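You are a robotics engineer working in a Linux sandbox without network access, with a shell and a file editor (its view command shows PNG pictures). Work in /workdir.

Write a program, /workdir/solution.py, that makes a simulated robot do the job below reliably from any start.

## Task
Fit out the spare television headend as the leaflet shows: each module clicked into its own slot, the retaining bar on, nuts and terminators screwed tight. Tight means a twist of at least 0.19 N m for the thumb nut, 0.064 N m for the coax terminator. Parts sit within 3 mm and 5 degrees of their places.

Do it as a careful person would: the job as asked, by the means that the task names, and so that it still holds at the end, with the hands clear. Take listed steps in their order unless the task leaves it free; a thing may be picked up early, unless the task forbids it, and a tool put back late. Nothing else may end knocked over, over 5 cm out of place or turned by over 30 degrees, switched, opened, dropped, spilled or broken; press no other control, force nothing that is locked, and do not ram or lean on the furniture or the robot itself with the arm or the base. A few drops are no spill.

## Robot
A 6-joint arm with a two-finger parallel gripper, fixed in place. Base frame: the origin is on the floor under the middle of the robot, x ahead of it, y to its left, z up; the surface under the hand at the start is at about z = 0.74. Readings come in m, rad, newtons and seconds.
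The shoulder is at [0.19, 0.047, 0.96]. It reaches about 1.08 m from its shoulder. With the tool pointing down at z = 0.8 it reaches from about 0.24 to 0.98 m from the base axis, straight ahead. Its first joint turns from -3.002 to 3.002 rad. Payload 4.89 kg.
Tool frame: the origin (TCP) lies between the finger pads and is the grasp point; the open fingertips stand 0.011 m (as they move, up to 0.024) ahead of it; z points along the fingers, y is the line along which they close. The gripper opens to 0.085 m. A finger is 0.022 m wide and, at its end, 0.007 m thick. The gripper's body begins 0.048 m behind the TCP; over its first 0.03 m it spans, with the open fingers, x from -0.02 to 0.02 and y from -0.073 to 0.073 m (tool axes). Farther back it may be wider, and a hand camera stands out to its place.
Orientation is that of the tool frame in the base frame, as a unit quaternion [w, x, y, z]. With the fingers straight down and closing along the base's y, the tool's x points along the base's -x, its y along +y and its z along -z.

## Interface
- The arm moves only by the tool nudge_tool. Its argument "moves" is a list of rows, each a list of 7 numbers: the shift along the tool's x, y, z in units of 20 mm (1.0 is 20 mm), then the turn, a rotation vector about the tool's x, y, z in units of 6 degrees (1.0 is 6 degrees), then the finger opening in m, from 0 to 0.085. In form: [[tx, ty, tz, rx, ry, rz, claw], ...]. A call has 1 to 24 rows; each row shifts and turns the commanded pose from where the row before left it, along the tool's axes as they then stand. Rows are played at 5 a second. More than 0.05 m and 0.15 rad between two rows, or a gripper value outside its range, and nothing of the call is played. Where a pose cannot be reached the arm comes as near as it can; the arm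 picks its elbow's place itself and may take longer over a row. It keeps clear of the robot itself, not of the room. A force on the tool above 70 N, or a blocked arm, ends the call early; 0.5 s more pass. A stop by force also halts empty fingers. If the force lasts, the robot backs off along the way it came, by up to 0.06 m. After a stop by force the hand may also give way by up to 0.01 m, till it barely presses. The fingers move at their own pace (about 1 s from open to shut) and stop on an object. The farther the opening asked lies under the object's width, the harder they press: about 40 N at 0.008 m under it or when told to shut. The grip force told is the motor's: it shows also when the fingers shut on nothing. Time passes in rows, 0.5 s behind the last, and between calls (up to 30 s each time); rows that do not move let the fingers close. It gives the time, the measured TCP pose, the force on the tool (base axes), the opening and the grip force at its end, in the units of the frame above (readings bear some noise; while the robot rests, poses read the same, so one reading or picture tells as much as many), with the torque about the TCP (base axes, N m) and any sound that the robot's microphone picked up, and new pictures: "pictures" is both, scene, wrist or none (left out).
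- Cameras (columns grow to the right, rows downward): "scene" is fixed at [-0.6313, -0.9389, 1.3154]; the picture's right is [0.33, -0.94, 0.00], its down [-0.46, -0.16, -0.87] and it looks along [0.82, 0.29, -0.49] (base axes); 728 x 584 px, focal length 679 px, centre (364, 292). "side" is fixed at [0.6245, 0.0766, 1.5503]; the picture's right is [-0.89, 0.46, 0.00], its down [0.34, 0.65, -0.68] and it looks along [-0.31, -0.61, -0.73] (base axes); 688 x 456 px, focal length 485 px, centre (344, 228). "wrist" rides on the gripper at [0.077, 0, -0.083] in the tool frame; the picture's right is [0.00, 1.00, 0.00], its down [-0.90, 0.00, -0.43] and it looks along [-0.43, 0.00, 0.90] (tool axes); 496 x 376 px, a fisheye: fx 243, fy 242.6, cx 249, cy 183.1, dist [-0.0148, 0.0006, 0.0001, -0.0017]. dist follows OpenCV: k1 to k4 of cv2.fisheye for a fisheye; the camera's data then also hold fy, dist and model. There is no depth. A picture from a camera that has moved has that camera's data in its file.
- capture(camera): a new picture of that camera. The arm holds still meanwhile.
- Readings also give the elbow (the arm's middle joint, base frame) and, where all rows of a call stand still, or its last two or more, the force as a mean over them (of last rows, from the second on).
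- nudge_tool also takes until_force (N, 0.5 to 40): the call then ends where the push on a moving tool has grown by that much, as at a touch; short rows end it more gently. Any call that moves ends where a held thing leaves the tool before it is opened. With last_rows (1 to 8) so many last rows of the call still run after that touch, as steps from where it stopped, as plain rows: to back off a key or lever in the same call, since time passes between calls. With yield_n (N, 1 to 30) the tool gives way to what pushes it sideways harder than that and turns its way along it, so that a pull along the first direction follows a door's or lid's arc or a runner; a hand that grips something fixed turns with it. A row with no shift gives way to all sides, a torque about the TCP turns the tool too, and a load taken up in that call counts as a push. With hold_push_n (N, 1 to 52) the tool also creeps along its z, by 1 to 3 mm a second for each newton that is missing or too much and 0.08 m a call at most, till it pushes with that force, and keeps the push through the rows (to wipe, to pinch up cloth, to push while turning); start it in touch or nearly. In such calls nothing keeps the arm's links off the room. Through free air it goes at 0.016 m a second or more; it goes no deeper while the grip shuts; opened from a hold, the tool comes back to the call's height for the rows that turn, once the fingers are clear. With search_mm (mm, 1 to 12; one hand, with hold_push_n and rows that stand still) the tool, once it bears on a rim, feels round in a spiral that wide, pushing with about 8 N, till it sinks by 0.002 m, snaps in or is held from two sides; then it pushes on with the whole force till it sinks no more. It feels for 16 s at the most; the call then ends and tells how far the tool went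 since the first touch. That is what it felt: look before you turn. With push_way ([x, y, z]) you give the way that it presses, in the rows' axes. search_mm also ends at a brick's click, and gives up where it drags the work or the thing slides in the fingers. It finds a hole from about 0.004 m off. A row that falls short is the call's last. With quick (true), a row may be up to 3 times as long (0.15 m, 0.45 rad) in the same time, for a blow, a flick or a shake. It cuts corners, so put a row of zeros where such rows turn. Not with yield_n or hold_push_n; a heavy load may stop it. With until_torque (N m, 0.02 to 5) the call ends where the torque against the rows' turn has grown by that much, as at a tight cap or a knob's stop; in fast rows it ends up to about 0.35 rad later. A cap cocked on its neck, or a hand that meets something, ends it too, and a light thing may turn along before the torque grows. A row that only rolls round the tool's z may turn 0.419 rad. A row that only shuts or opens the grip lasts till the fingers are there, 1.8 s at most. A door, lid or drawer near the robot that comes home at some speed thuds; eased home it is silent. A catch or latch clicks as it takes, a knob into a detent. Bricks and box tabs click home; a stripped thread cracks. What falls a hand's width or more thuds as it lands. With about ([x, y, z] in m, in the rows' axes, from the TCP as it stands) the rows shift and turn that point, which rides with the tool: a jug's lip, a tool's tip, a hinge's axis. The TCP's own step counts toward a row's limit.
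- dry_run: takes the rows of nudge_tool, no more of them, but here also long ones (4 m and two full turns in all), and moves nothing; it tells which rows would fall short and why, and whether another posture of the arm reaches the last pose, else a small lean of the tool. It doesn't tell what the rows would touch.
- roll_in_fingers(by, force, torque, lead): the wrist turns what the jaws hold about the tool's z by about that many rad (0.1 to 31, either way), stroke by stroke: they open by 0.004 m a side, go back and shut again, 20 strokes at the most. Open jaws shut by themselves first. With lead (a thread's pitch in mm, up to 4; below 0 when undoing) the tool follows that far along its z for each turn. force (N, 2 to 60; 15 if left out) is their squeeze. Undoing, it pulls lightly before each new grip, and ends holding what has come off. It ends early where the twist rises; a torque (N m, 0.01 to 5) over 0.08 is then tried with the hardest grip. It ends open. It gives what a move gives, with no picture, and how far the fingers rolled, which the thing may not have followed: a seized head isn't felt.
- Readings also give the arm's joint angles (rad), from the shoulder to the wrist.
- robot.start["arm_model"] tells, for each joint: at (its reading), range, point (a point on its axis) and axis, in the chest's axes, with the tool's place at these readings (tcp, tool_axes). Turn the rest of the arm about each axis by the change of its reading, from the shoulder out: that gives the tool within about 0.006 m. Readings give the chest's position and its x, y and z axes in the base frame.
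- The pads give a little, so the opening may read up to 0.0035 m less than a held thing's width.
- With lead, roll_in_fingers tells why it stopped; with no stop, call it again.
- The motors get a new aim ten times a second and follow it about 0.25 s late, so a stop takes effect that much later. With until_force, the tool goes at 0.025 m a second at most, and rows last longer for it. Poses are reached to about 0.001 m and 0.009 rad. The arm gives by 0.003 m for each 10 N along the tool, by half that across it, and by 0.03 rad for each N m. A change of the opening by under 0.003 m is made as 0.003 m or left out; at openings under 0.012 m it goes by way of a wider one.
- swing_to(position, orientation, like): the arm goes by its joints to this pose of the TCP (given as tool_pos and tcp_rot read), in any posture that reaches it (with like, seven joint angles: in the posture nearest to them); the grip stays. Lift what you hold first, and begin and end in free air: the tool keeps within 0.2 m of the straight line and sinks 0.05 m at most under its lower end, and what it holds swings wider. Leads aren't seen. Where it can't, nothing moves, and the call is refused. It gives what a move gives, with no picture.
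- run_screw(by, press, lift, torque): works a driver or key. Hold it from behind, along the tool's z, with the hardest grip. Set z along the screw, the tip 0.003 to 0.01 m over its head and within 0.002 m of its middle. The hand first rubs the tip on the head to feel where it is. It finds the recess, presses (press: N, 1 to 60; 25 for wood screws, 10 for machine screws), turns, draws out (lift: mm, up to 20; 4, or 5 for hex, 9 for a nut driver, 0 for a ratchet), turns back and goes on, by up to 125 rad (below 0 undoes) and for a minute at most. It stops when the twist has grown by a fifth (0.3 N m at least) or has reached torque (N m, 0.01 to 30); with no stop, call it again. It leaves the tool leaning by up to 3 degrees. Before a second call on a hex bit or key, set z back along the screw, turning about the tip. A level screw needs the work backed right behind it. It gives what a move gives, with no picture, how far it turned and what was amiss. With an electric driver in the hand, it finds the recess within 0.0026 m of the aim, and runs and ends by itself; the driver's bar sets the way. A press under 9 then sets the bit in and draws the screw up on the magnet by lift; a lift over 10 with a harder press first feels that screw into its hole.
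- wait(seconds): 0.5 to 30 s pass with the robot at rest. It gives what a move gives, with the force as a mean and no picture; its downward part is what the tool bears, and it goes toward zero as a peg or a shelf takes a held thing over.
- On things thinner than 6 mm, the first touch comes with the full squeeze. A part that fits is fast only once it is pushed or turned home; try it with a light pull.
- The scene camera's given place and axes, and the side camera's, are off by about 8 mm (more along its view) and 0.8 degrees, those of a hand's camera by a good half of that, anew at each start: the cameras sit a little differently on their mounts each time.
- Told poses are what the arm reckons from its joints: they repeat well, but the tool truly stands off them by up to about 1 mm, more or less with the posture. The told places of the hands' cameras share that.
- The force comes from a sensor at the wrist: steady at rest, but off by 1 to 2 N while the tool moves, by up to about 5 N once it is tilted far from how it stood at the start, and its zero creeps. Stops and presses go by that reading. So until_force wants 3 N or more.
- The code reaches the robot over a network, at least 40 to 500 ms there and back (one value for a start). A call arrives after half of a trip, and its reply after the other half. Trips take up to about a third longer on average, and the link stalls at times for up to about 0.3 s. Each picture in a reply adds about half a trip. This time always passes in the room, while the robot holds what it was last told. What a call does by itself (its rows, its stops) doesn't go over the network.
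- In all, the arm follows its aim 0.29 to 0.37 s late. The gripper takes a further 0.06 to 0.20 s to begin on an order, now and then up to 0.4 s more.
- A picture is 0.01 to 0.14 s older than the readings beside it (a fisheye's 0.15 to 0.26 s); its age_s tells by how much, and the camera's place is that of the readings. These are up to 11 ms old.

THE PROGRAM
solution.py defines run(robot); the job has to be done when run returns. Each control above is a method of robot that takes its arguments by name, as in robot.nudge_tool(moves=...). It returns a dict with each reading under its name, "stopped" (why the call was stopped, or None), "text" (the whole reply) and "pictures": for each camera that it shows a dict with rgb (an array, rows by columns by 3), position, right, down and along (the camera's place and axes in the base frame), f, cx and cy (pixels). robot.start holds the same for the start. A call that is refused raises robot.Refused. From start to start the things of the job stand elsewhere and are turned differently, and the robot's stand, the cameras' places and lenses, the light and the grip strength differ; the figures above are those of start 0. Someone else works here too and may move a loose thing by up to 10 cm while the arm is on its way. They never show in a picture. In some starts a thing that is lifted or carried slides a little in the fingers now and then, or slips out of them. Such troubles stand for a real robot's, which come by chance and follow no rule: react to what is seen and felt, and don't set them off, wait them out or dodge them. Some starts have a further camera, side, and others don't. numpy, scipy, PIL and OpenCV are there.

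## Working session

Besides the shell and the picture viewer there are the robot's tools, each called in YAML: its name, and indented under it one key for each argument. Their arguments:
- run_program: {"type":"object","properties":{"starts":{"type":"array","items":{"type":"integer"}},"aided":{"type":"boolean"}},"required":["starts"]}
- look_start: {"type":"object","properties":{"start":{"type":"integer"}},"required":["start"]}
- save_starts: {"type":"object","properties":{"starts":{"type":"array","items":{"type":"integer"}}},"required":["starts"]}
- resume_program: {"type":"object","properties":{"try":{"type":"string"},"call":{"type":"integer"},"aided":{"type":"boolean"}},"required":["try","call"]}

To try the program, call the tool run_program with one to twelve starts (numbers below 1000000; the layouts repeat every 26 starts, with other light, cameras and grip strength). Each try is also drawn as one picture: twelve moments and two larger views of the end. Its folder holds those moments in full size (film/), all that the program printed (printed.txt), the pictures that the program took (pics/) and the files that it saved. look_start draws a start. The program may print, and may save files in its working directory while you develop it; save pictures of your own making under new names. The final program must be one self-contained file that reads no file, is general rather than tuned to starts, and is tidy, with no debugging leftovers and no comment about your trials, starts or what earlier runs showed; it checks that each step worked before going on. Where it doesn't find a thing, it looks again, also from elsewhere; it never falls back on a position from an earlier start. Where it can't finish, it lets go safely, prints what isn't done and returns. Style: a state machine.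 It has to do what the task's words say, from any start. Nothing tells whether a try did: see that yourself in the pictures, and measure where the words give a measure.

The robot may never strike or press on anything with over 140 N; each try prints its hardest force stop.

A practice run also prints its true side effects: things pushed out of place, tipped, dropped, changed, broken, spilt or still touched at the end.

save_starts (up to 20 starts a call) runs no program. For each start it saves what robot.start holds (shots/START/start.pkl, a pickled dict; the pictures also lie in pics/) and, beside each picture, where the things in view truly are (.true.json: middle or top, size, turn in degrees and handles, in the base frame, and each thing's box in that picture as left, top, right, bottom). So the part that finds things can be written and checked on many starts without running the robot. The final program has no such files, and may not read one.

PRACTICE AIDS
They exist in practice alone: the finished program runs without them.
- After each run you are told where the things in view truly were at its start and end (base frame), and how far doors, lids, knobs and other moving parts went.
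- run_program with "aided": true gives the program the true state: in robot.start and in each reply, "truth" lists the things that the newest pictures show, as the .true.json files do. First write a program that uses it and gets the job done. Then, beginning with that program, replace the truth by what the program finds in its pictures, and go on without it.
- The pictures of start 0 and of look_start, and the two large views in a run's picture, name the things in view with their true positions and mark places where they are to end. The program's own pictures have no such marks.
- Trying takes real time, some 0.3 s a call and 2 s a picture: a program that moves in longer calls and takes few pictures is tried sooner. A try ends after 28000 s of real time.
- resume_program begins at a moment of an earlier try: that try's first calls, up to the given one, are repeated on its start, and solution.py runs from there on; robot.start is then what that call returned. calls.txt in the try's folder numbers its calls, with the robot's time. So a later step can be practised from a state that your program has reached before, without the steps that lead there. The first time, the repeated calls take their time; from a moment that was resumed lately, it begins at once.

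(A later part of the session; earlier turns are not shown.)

```bash
cd /workdir && cat src/i_job.py
```

```text
from g_arm import *  # BUILD-DROP

# --------------------------------------------------------------------------------------------
# The job, as a state machine: each state is a method that returns the next one
# --------------------------------------------------------------------------------------------
PATIENCE = 8  # setbacks that are borne for one part
SQUEEZE = 0.010  # the fingers are asked to close by this much more than a part's width
SURVEY = [(-0.42, -0.18), (-0.42, 0.12), (-0.14, 0.15), (0.14, 0.15), (0.42, 0.12), (0.42, -0.18), (0.14, -0.2), (-0.14, -0.2)]
CLOSE_UPS = [(-0.1, (0.5, 0, -1), 0), (-0.08, (0, 0, -1), 90), (0, (0, 0.55, -1), 90),  # where along the chassis, which way, and the roll
             (0.12, (0, 0.3, -1), 90), (0.1, (-0.5, 0, -1), 180), (0.1, (0, -0.1, -1), -90)]
RETRIES = [(0, 0), (0, 0), (1.5, 0), (-1.5, 0), (0, 2), (0, -2), (3, 0), (-3, 0)]  # mm, along and across the chassis


class Job:
    def __init__(self, robot):
        self.robot = robot
        self.arm, self.scene = Arm(robot), Scene()
        self.pilot = Pilot(self.arm, self.scene)
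        self.part = self.scene.chassis  # the thing in work
        self.views = []  # the newest views of it
        self.last_seen = None  # where to look for it first, once it is lost
        self.move = None
        self.held = None  # its pose in the tool's frame, while it is in the fingers
        self.target = None  # the tool's pose that puts it in its place
        self.refuge = None  # the pose to which the hand backs off after a setback
        self.tries = 0
        self.chassis_checked = False  # whether the chassis has been measured anew for this part

    def run(self):
        state = self.find_chassis
        while state is not None:
            trace_state(self, state)  # BUILD-DROP
            try:
                state = state()
            except (Setback, self.robot.Refused) as trouble:
                state = self.after(trouble)

    # ---- finding the things ----

    def find_chassis(self):
        scene, pilot, chassis = self.scene, self.pilot, self.scene.chassis
        floor = grid(shift(z=scene.table), 1.1, 1.1)
        floor = floor[:, floor[0, :, 0] > -0.4]
        views = [self.arm.look()]
        self.arm.camera.balance(views)
        chassis.pose = None
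        bearing = np.arctan2(self.arm.tool[1, 3], self.arm.tool[0, 3])
        for turn in np.radians([0, 40, -40, 80, -80, 120, -120]):
            for cloud, odds in itertools.islice(patches_of_colour(chassis.kind, [Sighting(views[-1], "red frame")], floor, 0.06), 2):
                near = pilot.look_round(odds @ cloud, 0.4, 3)
                fit = scene.find(chassis, near, floor)
                if fit.merit > 0.5:
                    chassis.pose, self.views = fit.pose, near
                    return self.survey
            views += pilot.look_at(apply(rot_z(bearing + turn), (0.65, 0, scene.table)), 0.5)
            self.arm.camera.balance(views)
        raise Setback("the chassis is not in sight")

    def look_over_table(self):
        scene = self.scene
        return [view for xy in SURVEY for view in self.pilot.look_at(apply(scene.chassis.pose, (*xy, 0)), 0.42)]

    def survey(self):
        scene, chassis = self.scene, self.scene.chassis
        views = self.views + self.look_over_table()
        self.arm.camera.balance(views)
        scene.square_up(views, mount_spread=(1, 1, 1, 0.2, 0.2, 0.2))
        if not scene.calibrate(views, 1):
            raise Setback("the chassis does not fit its pictures")
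        scene.map_table(views)
        for x, way, roll in CLOSE_UPS:
            views += self.pilot.look_at(apply(chassis.pose, (x, 0, PLATE * MM)), 0.22, chassis.pose[:3, :3] @ way, yaw_of(chassis.pose) + roll * DEG)
        self.views = views
        return self.feel_height

    def feel_height(self):
        """Touches the chassis's plate, since the pictures leave its height in doubt."""
        arm, scene = self.arm, self.scene
        over = scene.chassis.pose @ shift(0.135, 0.012, PLATE * MM + finger_reach(0) + 0.07)
        self.refuge = self.pilot.reach(*self.handiest([over @ rot_z(turn) @ DOWN for turn in (np.pi / 2, -np.pi / 2)]), opening=0.0)
        if not (arm.line(shift(z=-0.06) @ self.refuge, step=0.005, until_force=5) and arm.touch(shift(z=-0.082) @ self.refuge, 3)):
            raise Setback("its plate is not at the height that the pictures show")
        scene.table = arm.tool[2, 3] - finger_reach(0) - PLATE * MM
        arm.line(self.refuge)
        self.refuge = None
        if not scene.calibrate(self.views, 0.01):
            raise Setback("the chassis does not fit its pictures")
        return self.take_stock

    def take_stock(self):
        scene, views = self.scene, self.views
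        for stand in (scene.card_stand, scene.module_stand):
            scene.seek(stand, views, scene.floor, 0.4)
        if scene.card_stand.pose is not None:
            above = self.pilot.look_round(scene.card_stand.centre + 0.05 * UP, 0.26, 3)
            scene.find_cards(above)
            views = views + above
        for part in scene.parts:
            if part.pose is None:
                scene.seek(part, views, scene.floor)
        scene.map_clutter(views)
        return self.choose

    def choose(self):
        self.part = next((part for part in self.scene.parts if not part.done), None)
        self.last_seen, self.tries, self.chassis_checked = None, 0, False
        if self.part is None:
            self.part = self.scene.chassis
            return self.review
        return self.search if self.part.pose is None else self.inspect

    def search(self):
        """Looks for the part where it was lost, and then all over the table."""
        scene, part = self.scene, self.part
        part.pose = None
        if self.last_seen is not None:
            spot = np.r_[self.last_seen[:2], scene.table]
            views = self.pilot.look_round(spot + 0.05 * UP, 0.28, 3)
            scene.refresh(spot, views, part)
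            if scene.seek_near(part, views, spot):
                return self.inspect
        views = self.look_over_table()
        scene.refresh(None, views, part)
        if scene.seek(part, views, scene.floor) or scene.seek(part, views, scene.floor, tossed=True):
            return self.inspect
        self.last_seen = self.scene.seat(part)[:3, 3] if self.last_seen is None else self.last_seen + scene.rng.normal(size=3) * 0.1
        raise Setback("it is not in sight")

    def inspect(self):
        """Measures the part from close by."""
        scene, part = self.scene, self.part
        self.last_seen = part.centre
        self.views = self.pilot.look_round(part.centre, max(0.18, 1.6 * part.shape.radius), 2, part)
        if not scene.follow(part, self.views):
            return self.search
        if np.linalg.norm(part.centre - self.last_seen) > 0.02:
            scene.refresh(self.last_seen, self.views, part)
            raise Setback("it is not where it was")
        if part.kind.round:
            axis = part.pose[:3, 2]
            for way in (-1, 1) * int(abs(axis[2]) < 0.7):
                self.views += self.pilot.look_at(part.centre, 0.17, way * axis - 0.9 * UP, subject=part)
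            if not scene.orient(part, self.views):
                raise Setback("its ends are not in sight")
        scene.polish(part, self.views)
        return self.plan

    # ---- picking up and carrying ----

    def plan(self):
        part = self.part
        if self.scene.is_placed(part):
            return self.press if part.is_module else self.take_to_screw if part.thread else self.tick_off
        self.move = Planner(self.scene, self.arm.kin, part).from_rest()
        if self.move is None:
            raise Setback("the hand cannot get at it")
        return self.approach

    def approach(self):
        """Goes to the part and makes sure that it is still there."""
        part, move = self.part, self.move
        self.pilot.reach(move.tool @ shift(z=-STAND_OFF), opening=move.grasp.gape)
        held, view = inv(move.tool) @ part.pose, self.arm.look()
        if not self.scene.confirm(part, view):
            raise Setback("it is not where it was")
        self.scene.polish(part, [*self.views, view])
        self.move = move._replace(tool=part.pose @ inv(held))
        return self.grasp

    def grasp(self):
        arm, move = self.arm, self.move
        self.refuge = arm.aim
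        arm.line(move.tool @ shift(z=-0.045))
        if not arm.line(move.tool, step=0.004, until_force=6, still=2):
            raise Setback("the fingers met something")
        miss = inv(arm.tool) @ move.tool
        arm.grip(move.grasp.width - SQUEEZE)
        if not -4.5 * MM < arm.opening - move.grasp.width < 2.5 * MM:
            arm.grip(move.grasp.gape)
            raise Setback("the fingers did not close on it")
        self.hold(pose(miss[:3, 3] * PINCHED[:3], rotvec_of(miss) * PINCHED[3:]) @ inv(move.tool) @ self.part.pose)
        return self.lift

    def hold(self, held):
        self.held, self.part.pose = held, None
        self.arm.held_width, self.pilot.load = self.arm.opening, load_of(self.part, held)

    def forget_load(self):
        self.held = self.arm.held_width = self.pilot.load = None

    def release(self):
        """Opens the fingers and draws them back."""
        arm = self.arm
        self.part.pose = arm.tool @ self.held
        self.forget_load()
        arm.grip(self.move.grasp.gape)
        self.refuge = arm.aim @ shift(z=-STAND_OFF)
        if not arm.line(self.refuge, step=0.008):
            raise Setback("the hand was stopped on leaving it")
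        self.refuge = None

    def lift(self):
        arm, start = self.arm, self.arm.aim
        self.refuge = None
        if not arm.line(shift(z=self.move.lift) @ start, step=0.005, until_force=15):
            arm.touch(start, 5)
            self.release()
            raise Setback("it is caught on something")
        return self.carry

    def goal(self):
        return self.scene.chassis.pose @ self.move.target if self.move.to_seat else self.move.target

    def carry(self):
        """Takes the part over its place, and measures it in the fingers."""
        arm, part, move = self.arm, self.part, self.move
        over = shift(z=part.hover if move.to_seat else LIFT) @ self.goal() @ inv(self.held)
        if move.to_seat and over[2, 2] > -0.95:  # a leaning hand's load hides what is under it
            back = -unit(over[:3, 0] * (1, 1, 0))
            if self.pilot.travel((shift(*(far * back + 0.02 * UP)) @ over for far in (0.13, 0.09)), pictures="wrist") is not None:
                if self.sight_chassis(arm.look()) is None:
                    return self.find_chassis_again
        self.refuge = self.pilot.reach(over, pictures="wrist")
        view = arm.look()
        self.hold(self.scene.in_fingers(part, view, self.held))
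        if not move.to_seat:
            self.target = move.target @ inv(self.held)
            return self.put_down
        chassis = self.sight_chassis(view)
        if chassis is None:
            return self.find_chassis_again
        along, across = RETRIES[self.tries % len(RETRIES)]
        self.target = chassis @ shift(along * MM, across * MM) @ move.target @ inv(self.held)
        self.tries += 1
        return self.insert if part.is_module else self.start_thread if part.thread else self.lay_bar

    def sight_chassis(self, view):
        T = self.scene.sight_chassis(view, [(self.part.shape, view.tool @ self.held)])
        return self.scene.chassis.pose if T is None and self.chassis_checked else T

    def find_chassis_again(self):
        scene, chassis = self.scene, self.scene.chassis
        self.refuge = None
        views = self.pilot.look_round(chassis.centre, 0.33, 3)
        if not scene.follow(chassis, views):
            raise Setback("the chassis is not in sight")
        scene.square_up(views)
        scene.polish(chassis, views)
        scene.put_chassis(chassis.pose)
        self.chassis_checked = True
        return self.plan_again

    def plan_again(self):
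        """Finds a way on for the part in the fingers; after many tries it is put down to be taken anew."""
        set_down = self.tries > 0 and self.tries % 4 == 0 or self.part.setbacks % 5 == 4
        self.move = Planner(self.scene, self.arm.kin, self.part).from_hand(self.move.grasp, self.held, set_down) or self.move
        return self.carry

    def height(self):
        """How far the held part stands over its target."""
        return (self.arm.tool @ self.held)[2, 3] - (self.target @ self.held)[2, 3]

    def lower(self, height, force):
        """Goes down until the part is this far over its target. Tells whether it got there untouched."""
        return self.arm.line(shift(z=height) @ self.target, step=0.004, until_force=force, still=2)

    def put_down(self):
        if self.lower(0.006, 4):
            self.arm.touch(shift(z=-0.012) @ self.target, 3)
        self.release()
        self.part.moves += 1
        if self.part.moves % 3 == 0:
            raise Setback("it has been taken anew many times")
        return self.inspect

    # ---- modules ----

    def insert(self):
        """Eases the module into the mouth of its slot, and pushes it down its guides as far as the fingers have room."""
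        arm, space = self.arm, self.pilot.space()
        depth = next((h for h in (0.002, 0.007) if space.room(shift(z=h) @ self.target, arm.opening) > 0), LET_GO)
        arm.line(shift(z=self.part.hover) @ self.target)
        arm.heard = ""
        if self.lower(0.082, 6) and not arm.touch(shift(z=0.062) @ self.target, 7):
            self.lower(depth, 20)
        if self.height() > 0.025:
            raise Setback("it did not go into its slot")
        rise = self.height()
        self.release()
        self.part.pose = shift(z=rise) @ self.scene.seat(self.part)
        return self.press

    def press(self):
        """Pushes a module home with the tips of the shut fingers."""
        arm, part, seat = self.arm, self.part, self.scene.seat(self.part)
        home = seat @ shift(0, HANDLE_Y * MM, HANDLE_TOP * MM + finger_reach(0))
        rise = part.pose[2, 3] - seat[2, 3] + 0.015
        self.refuge = self.pilot.reach(*self.handiest([home @ shift(z=rise) @ rot_z(k * np.pi / 2) @ DOWN for k in range(4)]), opening=0.0)
        for force in (25, 38):
            if arm.line(shift(z=-rise - 0.022) @ self.refuge, step=0.003, until_force=force, still=2):
                raise Setback("it is not in its slot")
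            height = arm.tool[2, 3] - home[2, 3]
            note(f"  press {height * 1e3:.1f} {arm.heard}")  # BUILD-DROP
            arm.line(self.refuge)
            if "snap" in arm.heard and height < 2 * MM:
                return self.tick_off
        if height > 0.8 * MM:
            raise Setback("it did not click home")
        return self.tick_off

    def handiest(self, goals):
        """Those of the goals that the arm can take, the nearest first."""
        solved = [(self.arm.kin.solve(T), T) for T in goals]
        return [T for _, T in sorted(((np.abs(q - self.arm.q).max(), T) for q, T in solved if q is not None), key=lambda pair: pair[0])]

    # ---- the bar ----

    def feel_for_hole(self):
        down = self.arm.tool[:3, :3].T @ -UP
        self.arm.play([], still=6, hold_push_n=8, search_mm=4, push_way=down.tolist())

    def lay_bar(self):
        arm = self.arm
        arm.line(shift(z=self.part.hover) @ self.target)
        for _ in range(3):
            arm.touch(shift(z=-0.004) @ self.target, 4)
            if self.height() < 0.004:
                self.release()
                return self.inspect
            self.feel_for_hole()
            self.target = shift(z=-self.height()) @ arm.tool
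        raise Setback("it did not go over the studs")

    # ---- nuts and terminators ----

    def start_thread(self):
        """Sets the cap on its stud or port."""
        arm, part = self.arm, self.part
        length = part.thread.top * MM - part.seat[2, 3]
        arm.line(shift(z=part.hover) @ self.target)
        if not arm.touch(self.target, 3):
            raise Setback("it met no thread")
        if self.height() > length - 1.5 * MM:
            self.feel_for_hole()
        note(f"  on thread {self.height() * 1e3:.1f} of {length * 1e3:.1f}")  # BUILD-DROP
        if self.height() > length - 1 * MM or np.linalg.norm((arm.tool - self.target)[:2, 3]) > 5 * MM:
            raise Setback("it did not find its thread")
        return self.screw

    def take_to_screw(self):
        """Takes hold of a cap that sits on its thread already."""
        arm, part, grasp = self.arm, self.part, self.part.kind.grasps[0]
        seat = self.scene.seat(part)
        there = shift(*(part.centre - apply(seat, part.shape.centre))) @ seat
        over = self.handiest([shift(z=0.03) @ there @ turn @ grasp.tool for turn in part.kind.turns])
        self.refuge = self.pilot.reach(*over, opening=grasp.gape)
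        self.move = Move(grasp, None, 0, part.seat, True)
        if not arm.line(shift(z=-0.03) @ self.refuge, step=0.004, until_force=6, still=2):
            raise Setback("the fingers met something")
        self.held = inv(arm.tool) @ there
        self.target = seat @ inv(self.held)
        return self.screw

    def screw(self):
        arm, part, target = self.arm, self.part, self.target
        self.forget_load()
        part.pose = self.scene.seat(part)
        self.refuge = shift(z=0.04) @ arm.tool
        for _ in range(7):
            arm.roll(part.thread)
            height = arm.tool[2, 3] - target[2, 3]
            note(f"  screw {height * 1e3:.1f} off {((arm.tool - target)[:2, 3] * 1e3).round(1)} tilt {np.arccos(-arm.tool[2, 2]) / DEG:.1f}")  # BUILD-DROP
            if arm.stopped or height < -0.006:
                break
            arm.line(frame(arm.tool[:3, 3], arm.tool[:3, 1], -UP), still=2)
        tight = "rose to the torque" in arm.stopped
        arm.grip(self.move.grasp.gape)
        arm.line(shift(z=0.04) @ arm.tool, step=0.008)
        self.refuge = None
        if not tight or height > 0.003:
            raise Setback("it did not come tight")
        return self.tick_off

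    # ---- the end of a step, and of the job ----

    def tick_off(self):
        self.part.done, self.part.pose, self.refuge = True, self.scene.seat(self.part), None
        return self.choose

    def review(self):
        """Looks at the finished headend from above, with the hand well clear of it."""
        scene = self.scene
        views = self.pilot.look_round(scene.chassis.centre + 0.04 * UP, 0.28, 3)
        for part in scene.parts:
            fit = scene.refine(part, [part.pose], [scene.sighting(part, view) for view in views], (2, 2, 2, 1, 1, 1))
            trace_fit("review", part, fit, views, scene)  # BUILD-DROP
        return self.finish

    def finish(self):
        left = [part.name for part in self.scene.parts if not part.done]
        print("Not done: " + ", ".join(left) if left else "The headend is fitted out.")
        return None

    # ---- setbacks ----

    def after(self, trouble):
        part = self.part
        print(f"{part.name}: {trouble}")
        note(f"!! {part.name}: {trouble}")  # BUILD-DROP
        part.setbacks += 1
        if isinstance(trouble, Dropped):
            self.last_seen = apply(self.arm.tool @ self.held, part.shape.centre)
            self.forget_load()
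            self.arm.claw = min(self.move.grasp.gape, 0.085)
        return self.back_off if part.setbacks < PATIENCE + 3 else self.finish

    def back_off(self):
        refuge, self.refuge = self.refuge, None
        self.arm.line(shift(z=0.02) @ self.arm.aim if refuge is None else refuge, step=0.008, until_force=25)
        if self.part.setbacks >= PATIENCE:
            return self.give_up
        if self.part is self.scene.chassis:
            return self.find_chassis
        if self.held is not None:
            return self.plan_again
        return self.search if self.part.pose is None else self.inspect

    def give_up(self):
        """Puts down what the hand holds, and leaves the hand clear."""
        if self.held is not None:
            self.move = Planner(self.scene, self.arm.kin, self.part).from_hand(self.move.grasp, self.held, True) or self.move
            self.target = self.goal() @ inv(self.held)
            self.pilot.reach(shift(z=LIFT) @ self.target)
            self.arm.touch(shift(z=-0.012) @ self.target, 3)
            self.release()
        self.pilot.travel(shift(z=rise) @ self.arm.aim for rise in (0.15, 0.08, 0.04))
        return self.finish


def run(robot):
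    Job(robot).run()
```

```bash
cd /workdir && cat src/f4_scene.py
```

```text
from f3_search import *  # BUILD-DROP


# --------------------------------------------------------------------------------------------
# What is known of the table and the things on it
# --------------------------------------------------------------------------------------------
class Thing:
    """A part has a `seat` in the chassis's frame, and is clear of the chassis `hover` above it. An unknown `pose` is None."""

    def __init__(self, name, kind, seat=None, hover=0.117, thread=None):
        self.name, self.kind, self.shape = name, kind, kind.shape
        self.seat, self.hover, self.thread = seat, hover, thread
        self.pose = None
        self.done = False
        self.setbacks = self.moves = 0

    @property
    def centre(self):
        return apply(self.pose, self.shape.centre)

    @property
    def is_module(self):
        return self.seat is not None and self.seat[1, 3] == 0


Thread = collections.namedtuple("Thread", "pitch torque top")  # mm, N m, and the height of the stud or port in mm


def parts_list():
    """The parts in the leaflet's order."""
    def at(x, y=0, z=PLATE):
        return shift(x * MM, y * MM, z * MM)

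    def card(colour, x):
        return Thing(f"{colour} card", module_kind(22, "light" if colour == "white" else colour, (IN_POCKET - BODY - 8) * MM), at(x))

    nut = cap_kind(Shape(cylinder(25, (5, 17), bevel=0.7), cylinder(14, (0, 5.5))), "dark", [UP, -UP, X])
    terminator = cap_kind(Shape(cylinder(14.5, (0, 20), bevel=1.1)), "brass", [UP, -UP, X])
    return [Thing("power module", module_kind(44, "light"), at(-136)),
            card("orange", -99), card("blue", -73), card("white", -47), card("green", -21), card("purple", 5), card("yellow", 31),
            Thing("blank filler", module_kind(22, "dark", plug=False), at(57)),
            Thing("fan module", module_kind(34, "teal"), at(89)),
            Thing("retaining bar", bar_kind(), at(np.mean(STUDS), STUD_Y, WASHER_TOP + BAR_HEIGHT / 2), 0.036),
            *[Thing(f"{side} thumb nut", nut, at(x, STUD_Y, WASHER_TOP + BAR_HEIGHT), 0.022, Thread(1.0, 0.25, STUD_TOP))
              for side, x in zip(("left", "right"), STUDS)],
            *[Thing(f"{side} terminator", terminator, at(PORT_X, y, 95), 0.022, Thread(0.8, 0.09, PORT_TOP))
              for side, y in zip(("front", "rear"), PORTS)]]


Fit = collections.namedtuple("Fit", "merit pose")  # the merit runs from 0 to 1
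SURE, FAIR = 0.72, 0.55
HOLE = 0.5  # the contrast, as a logarithm, that tells a cap's hole from its closed end


def best_fit(*fits):
    return max(fits, key=lambda fit: fit.merit)


class Scene:
    def __init__(self):
        half_turn = [rot_z(np.pi)]
        self.table = 0.74
        self.chassis = Thing("chassis", Kind(chassis_shape(), "red frame", twins=half_turn))
        self.easel = Thing("leaflet", Kind(easel_shape(), "light"))
        self.card_stand = Thing("card stand", Kind(Shape(box(180, 220, (0, 36))), "wood", turns=half_turn))
        self.module_stand = Thing("module stand", Kind(Shape(box(131, 110, (0, 36))), "wood", turns=half_turn))
        self.holders = [self.chassis, self.card_stand, self.module_stand]
        self.parts = parts_list()
        self.things = [*self.holders, self.easel, *self.parts]
        self.floor = self.bare = None  # a grid over the table, and the distance of each of its points from clutter or an edge
        self.limits = [(Shape(box(3000, 3000, (0, 275))), shift(z=self.table))]  # what the arm stays out of, besides the things
        self.clutter = []
        self.rng = np.random.default_rng(0)

    def placed(self, *without):
        return [(thing.shape, thing.pose) for thing in self.things if thing.pose is not None and thing not in without]

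    def space(self, kinematics, *without):
        clutter = [(shape, T) for shape, T in self.clutter
                   if all(part.pose is None or np.linalg.norm((part.centre - T[:3, 3])[:2]) > part.shape.radius + 0.03 for part in self.parts)]
        return Space(kinematics, self.table, self.placed(*without) + self.limits + clutter)

    def seat(self, part):
        return self.chassis.pose @ part.seat

    def put_chassis(self, T):
        self.chassis.pose = T
        for part in self.parts:
            if part.done:
                part.pose = self.seat(part)

    # ---- finding things ----

    def sighting(self, thing, view):
        others = [other for other in self.things if other is not thing and other.pose is not None]
        alike = [(other.shape, other.pose) for other in others if other.kind.colour == thing.kind.colour]
        return Sighting(view, thing.kind.colour, self.placed(thing), alike)

    def views_of(self, thing, point, views, count=5):
        """The views that show the surroundings of a point best."""
        points = point + 0.5 * (thing.shape.bounds - thing.shape.centre) * (1, 1, 0)
        shown = [np.mean(view.sees(points) & (sight(view.eye, points, self.placed(thing), 0) > 0.95)) for view in views]
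        worth = [share / (0.2 + np.linalg.norm(view.eye - point)) for share, view in zip(shown, views)]
        return [views[i] for i in np.argsort(worth)[::-1][:count] if shown[i] > 0.2]

    def sunk(self, thing, T, *without):
        """How deep a thing would reach into the table or into others."""
        points = apply(T, thing.kind.facets[0])
        room = Solids(self.placed(thing, *without) + [(PEDESTAL, np.eye(4))]).room(np.column_stack([points, 0 * points[:, 0]]))
        return -min(room, points[:, 2].min() - self.table)

    def refine(self, thing, poses, sightings, spread=(4, 4, 0.4, 0.3, 0.3, 4)):
        """Fits the edges, from the likeliest of the poses and of their twins."""
        kind, views = thing.kind, [s.view for s in sightings]
        poses = np.array([*poses, *[kind.flipped(T, turn) for T in poses for turn in kind.twins]])
        scores = rating(kind, sightings, poses)
        fits = []
        for i in kind.unlike(poses, scores, 3, 0.1 * kind.girth):
            if scores[i] >= 0.8 * scores.max():
                T, support = fit_edges(thing.shape, poses[i], views, self.placed(thing), spread, reaches=(5, 3, 2, 1.5, 1.2))
                if thing.seat is not None and self.sunk(thing, T, *(self.holders if T[2, 2] > 0.9 else ())) > 4.5 * MM:
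                    support /= 2
                fits.append(Fit(np.sqrt(support * likeness(kind, sightings, [T])[0]), T))
        return best_fit(*fits)

    def find(self, thing, views, floor, tossed=False):
        """Seeks a thing over a floor grid; a `tossed` one also on top of other things."""
        kind, rng, centre = thing.kind, self.rng, thing.shape.centre
        sightings = {view: self.sighting(thing, view) for view in views}
        heights = np.arange(0.008, 0.18, 0.012) if tossed else np.unique([round(apply(T, centre)[2], 3) for T in kind.found_as])
        best = Fit(0.0, None)
        for cloud, odds in itertools.islice(patches_of_colour(kind, list(sightings.values()), floor, heights), 4):
            near = [sightings[view] for view in self.views_of(thing, odds @ cloud, views)]
            if len(near) < 2:
                continue
            count = 110 * int(kind.shape.radius / kind.girth + 3)
            centres = rng.choice(cloud, count, p=odds) + rng.normal(size=(count, 3)) * CELL / 2
            rests = np.array(kind.found_as)[rng.integers(len(kind.found_as), size=count)]
            seeds = nudged(rests, centre, centres * (1, 1, 0) + self.table * UP, rng.uniform(-np.pi, np.pi, (count, 1)) * UP)
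            poses = climb(kind, near, seeds, SLIDING, rng)
            best = best_fit(best, self.refine(thing, poses, near))
            if best.merit < SURE and thing.seat is not None:
                turns = rng.normal(size=(count, 3)) * rng.random((count, 1)) ** 2
                tumbled = nudged(seeds, centre, centres - seeds[:, :3] @ np.r_[centre, 1], turns)
                fit = self.refine(thing, climb(kind, near, np.vstack([poses, tumbled]), TUMBLING, rng), near, (4, 4, 4, 5, 5, 5))
                best = best_fit(best, Fit(fit.merit - 0.04, fit.pose))
            if best.merit > (FAIR if thing.seat is None else 0.65):
                break
        trace_fit("find", thing, best, views, self)  # BUILD-DROP
        return best

    def seek(self, thing, views, floor, least=FAIR, tossed=False):
        """Tells whether the thing was found, and notes its pose if so."""
        fit = self.find(thing, views, floor, tossed)
        if fit.merit > least:
            thing.pose = fit.pose
        return fit.merit > least

    def seek_near(self, part, views, spot):
        """The same for a part that was lost over a spot: it may have fallen into its seat."""
        if np.linalg.norm((self.seat(part)[:2, 3] - spot[:2])) < 0.04:
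            seats = [shift(z=rise) @ self.seat(part) for rise in (0.002, 0.007)]
            fit = self.refine(part, seats, [self.sighting(part, view) for view in views], (1, 1, 3, 1, 1, 1))
            trace_fit("at seat", part, fit, views, self)  # BUILD-DROP
            if fit.merit > 0.6:
                part.pose = fit.pose
                return True
        return self.seek(part, views, grid(shift(*spot), 0.25, 0.25), tossed=True)

    def refresh(self, spot, views, without):
        """Measures again the loose things around a spot, or all of them."""
        for thing in [self.card_stand, self.module_stand, *self.parts]:
            if thing is not without and thing.pose is not None and not thing.done:
                near = self.views_of(thing, thing.centre, views, 3)
                if len(near) > 1 and (spot is None or np.linalg.norm((thing.centre - spot)[:2]) < 0.12 + thing.shape.radius):
                    self.follow(thing, near)

    def is_placed(self, part):
        """Tells whether a part stands in its slot, on the studs or on its thread, home or not."""
        seat = self.seat(part)
        rise = np.clip((part.centre - apply(seat, part.shape.centre))[2], 0, 0.03 if part.is_module else 0.011 if part.thread else 0)
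        return part.kind.differ(shift(z=-rise) @ part.pose, seat) < 4.5 * MM

    def follow(self, thing, views):
        """Measures a thing where it was, or else seeks it near by. Tells whether it was found."""
        spread = (4, 4, 1.5, 2, 2, 4) if thing.seat is not None else (4, 4, 0.4, 0.3, 0.3, 4)
        fit = self.refine(thing, [thing.pose], [self.sighting(thing, view) for view in views], spread)
        trace_fit("follow", thing, fit, views, self)  # BUILD-DROP
        if fit.merit < SURE:
            reach = 0.12 + thing.shape.radius
            other = self.find(thing, views, grid(shift(*thing.centre[:2], self.table), reach, reach), tossed=thing.setbacks > 0)
            fit = best_fit(fit, Fit(other.merit - 0.03, other.pose))
        if fit.merit > FAIR:
            thing.pose = fit.pose
        return fit.merit > FAIR

    def find_cards(self, views):
        """Tells the cards in the stand's pockets apart by the colour of their tops."""
        cards = [part for part in self.parts if part.name.endswith("card") and part.pose is None]
        pockets = [self.card_stand.pose @ shift(x * MM, y * MM, IN_POCKET * MM) for x, y in POCKETS]
        top = np.array([(0, y, FLANGE) for y in (-40, -30, -20, 37)] + [(0, y, HANDLE_TOP) for y in (-3, 0, 3)]) * MM
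        for card in cards:
            shares = glow([Sighting(view, card.kind.colour) for view in views], np.array([apply(T, top) for T in pockets])).mean(axis=1)
            card.pose = pockets[shares.argmax()] if shares.max() > 0.3 else None
        for card in cards:
            if card.pose is not None:
                fit = self.refine(card, [card.pose], [self.sighting(card, view) for view in views])
                trace_fit("pocket", card, fit, views, self)  # BUILD-DROP
                card.pose = fit.pose if fit.merit > 0.45 else None
        self.follow(self.card_stand, views)

    def square_up(self, views, mount_spread=None):
        """Fits the chassis by the rim of its red, and tells its ends apart: the plate is closed at the end of the ports."""
        level = shift(*self.chassis.pose[:2, 3], self.table) @ rot_z(yaw_of(self.chassis.pose))
        T, _ = fit_edges(self.chassis.shape, level, views, [], (20, 20, 0.01, 0.01, 0.01, 5), reaches=(25, 16, 10, 6, 4),
                         mount_spread=mount_spread, edges=red_rim)
        plate = np.array([(x, y, PLATE) for x in (115, 122, 129) for y in (-20, 0, 20)]) * MM
        sightings = [Sighting(view, "red") for view in views]
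        self.put_chassis(max(T, T @ rot_z(np.pi), key=lambda T: glow(sightings, apply(T, plate)).mean()))

    def calibrate(self, views, height_spread):
        """Fits the chassis, the table's height and the camera's seat on the hand together. Tells whether that worked."""
        chassis = self.chassis
        level = shift(z=self.table - chassis.pose[2, 3]) @ chassis.pose
        T, support = fit_edges(chassis.shape, level, views, [], (10, 10, height_spread, 0.01, 0.01, 3),
                               reaches=(5, 4, 3, 3, 2, 2, 1.5, 1.2), mount_spread=(4, 4, 4, 1, 1, 1))
        trace_fit("calibrate", chassis, Fit(support, T), views, self)  # BUILD-DROP
        if support > 0.66:
            self.put_chassis(T)
            self.table = T[2, 3]
        else:
            views[0].camera.correction = np.eye(4)
        return support > 0.66

    def sight_chassis(self, view, load):
        """The chassis's pose as one close view shows it, past the placed shapes of the load; None if it is not there."""
        chassis, others = self.chassis, self.placed(self.chassis) + load
        if len(outline_in(view, chassis.shape, chassis.pose, others)[0]) < 60:
            return chassis.pose
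        T, support = fit_edges(chassis.shape, chassis.pose, [view], others, (1, 1, 0.1, 0.01, 0.01, 0.3), reaches=(4, 3, 2, 1.5, 1.2))
        trace_fit("sight", chassis, Fit(support, T), [view], self)  # BUILD-DROP
        return T if support > 0.55 and chassis.kind.differ(T, chassis.pose) < 3 * MM else None

    def polish(self, part, views):
        """Fits a part's pose once more; one that rests may only slide and turn on its support."""
        level = part.kind.settled(part.pose, self.table)
        T, spread = (part.pose, (2, 2, 1, 1, 1, 2)) if level is None else (level, (2, 2, 0.02, 0.02, 0.02, 2))
        part.pose = fit_edges(part.shape, T, views, self.placed(part), spread, reaches=(2.5, 2, 1.5, 1.2))[0]
        trace_fit("polish" if level is None else "level", part, Fit(1, part.pose), views, self)  # BUILD-DROP

    def confirm(self, part, view):
        """Tells whether one view shows the part where it is thought to be."""
        T, support = fit_edges(part.shape, part.pose, [view], self.placed(part), (2, 2, 0.5, 0.5, 0.5, 2), reaches=(5, 3, 2, 1.5))
        fit = Fit(np.sqrt(support * likeness(part.kind, [self.sighting(part, view)], [T])[0]), T)
        trace_fit("confirm", part, fit, [view], self)  # BUILD-DROP
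        return fit.merit > 0.45 and part.kind.differ(T, part.pose) < 6 * MM

    def hole_contrast(self, cap, T, views):
        """How much darker than its rim the middle of the end at the origin of T looks; None if no view shows it."""
        angles = np.arange(12) * 30 * DEG
        ring = np.column_stack([np.cos(angles), np.sin(angles), 0 * angles])
        hole, rim = apply(T, MM * ring), apply(T, ring * 5.8 * MM)
        contrasts = []
        for view in views:
            if -T[:3, 2] @ unit(view.eye - T[:3, 3]) > 0.45 and view.sees(rim).all() and sight(view.eye, hole, self.placed(cap), 0).min() > 0.98:
                bright = view.tones[..., 0]
                contrasts.append(np.median(sample(bright, view.project(rim))) - np.median(sample(bright, view.project(hole))))
        return np.mean(contrasts) if contrasts else None

    def orient(self, cap, views):
        """Tells the open end of a nut or terminator by its dark hole. Tells whether either end was seen."""
        flipped = cap.kind.flipped(cap.pose, cap.kind.twins[0])
        here, there = self.hole_contrast(cap, cap.pose, views), self.hole_contrast(cap, flipped, views)
        note(f"  hole {here} {there}")  # BUILD-DROP
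        if (HOLE if here is None else here) < (HOLE if there is None else there):
            cap.pose = flipped
        return here is not None or there is not None

    def in_fingers(self, part, view, expected):
        """The pose of a held part in the tool's frame, measured in one view."""
        kind, rng, tool = part.kind, self.rng, view.tool
        sightings = [Sighting(view, kind.colour)]
        moves = rng.normal(size=(200, 6)) * np.repeat([6 * MM, 8 * DEG], 3) * PINCHED * rng.random((200, 1))
        start = tool @ expected
        seeds = nudged(np.array([start] * 200), apply(inv(start), tool[:3, 3]), moves[:, :3] @ tool[:3, :3].T, moves[:, 3:] @ tool[:3, :3].T)
        poses = climb(kind, sightings, seeds, PINCHED, rng, tool[:3, :3])
        fits = []
        for T in (start, poses[rating(kind, sightings, poses).argmax()]):
            T, support = fit_edges(part.shape, T, [view], [], (2, 0.4, 2, 0.3, 2, 0.3), tool, reaches=(5, 3, 2, 1.5))
            fits.append(Fit(support, T))
            trace_fit("held", part, fits[-1], [view], self, expected=start)  # BUILD-DROP
        near, far = fits
        apart = np.linalg.norm(np.diff([view.project(apply(fit.pose, part.shape.bounds)) for fit in fits], axis=0), axis=-1).max()
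        fit = far if apart > 6 and near.merit < min(0.55, far.merit - 0.15) else near
        return inv(tool) @ fit.pose if fit.merit > 0.35 else expected

    # ---- the table top ----

    def map_table(self, views):
        """Finds the table's far edge and the leaflet, by where the table shows bare."""
        plane = self.chassis.pose
        self.floor = grid(plane, 0.85, 0.6)
        shown = [sample(view.shows("table") * view.open, view.project(self.floor)) for view in views]
        bare = cv2.morphologyEx(np.uint8(np.max(shown, axis=0) > 0.6), cv2.MORPH_OPEN, np.ones((3, 3), np.uint8))
        _, labels, sizes, _ = cv2.connectedComponentsWithStats(bare)
        top = np.argwhere(labels == 1 + sizes[1:, cv2.CC_STAT_AREA].argmax())[:, ::-1].astype(np.int32)
        self.top = cv2.fillConvexPoly(np.zeros_like(bare), cv2.convexHull(top), 1) > 0
        far = apply(inv(plane), self.floor[self.top])[:, 1].max() / MM
        self.limits = [(Shape(box(4000, (far, far + 900), (0, 1500))), plane), (Shape(box(3000, 3000, (0, 125))), plane)]

        half = self.easel.shape.high[0]
        inner = [(x, y, 0) for x in np.linspace(-1, 1, 15) * (half - 0.008) for y in (0.008, 0.03, 0.08)]
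        outer = [(x, y, 0) for x in np.linspace(-half, half, 15) for y in (-0.008, -0.03)]
        outer += [(side * (half + x), y, 0) for side in (-1, 1) for x in (0.008, 0.03) for y in (0.01, 0.04, 0.07)]
        blurred = cv2.GaussianBlur(np.float32(bare), (0, 0), 1)
        best = Fit(0.0, None)
        for turn in np.arange(-60, 61, 2) * DEG:
            kernel = np.zeros((121, 121), np.float32)
            for points, sign in ((inner, -1), (outer, 1)):
                x, y, _ = np.round(apply(rot_z(turn), points) / CELL).astype(int).T + 60
                kernel[y, x] = sign / len(points)
            match = cv2.filter2D(blurred, -1, kernel, borderType=cv2.BORDER_CONSTANT) * self.top
            peak = np.unravel_index(match.argmax(), match.shape)
            best = best_fit(best, Fit(match[peak], shift(*self.floor[peak]) @ rot_z(yaw_of(plane) + turn)))
        trace_fit("footprint", self.easel, best, views, self)  # BUILD-DROP
        if best.merit > FAIR:
            self.easel.pose = fit_edges(self.easel.shape, best.pose, views, self.placed(self.easel), (4, 4, 0.4, 0.1, 0.1, 1))[0]

    def map_clutter(self, views):
        """Marks what stands on the table besides the known things."""
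        sightings = [Sighting(view, "table", self.placed()) for view in views]
        seen, bare = np.sum([s.at(apply(s.back, self.floor + 2 * MM * UP)) for s in sightings], axis=0)
        clutter = cv2.morphologyEx(np.uint8((seen > 0.5) & (bare < 0.3) & self.top), cv2.MORPH_OPEN, np.ones((5, 5), np.uint8))
        self.bare = CELL * cv2.distanceTransform(np.uint8(self.top & (clutter == 0)), cv2.DIST_L2, 3)
        self.limits, self.clutter = self.limits[:1], []
        for outline in cv2.findContours(clutter, cv2.RETR_EXTERNAL, cv2.CHAIN_APPROX_SIMPLE)[0]:
            middle, size, angle = cv2.minAreaRect(self.floor[outline[:, 0, 1], outline[:, 0, 0], :2].astype(np.float32))
            if min(size) > 0.035:
                self.clutter.append((Shape(box(size[0] / MM + 10, size[1] / MM + 10, (0, 130))), shift(*middle, self.table) @ rot_z(angle * DEG)))
```

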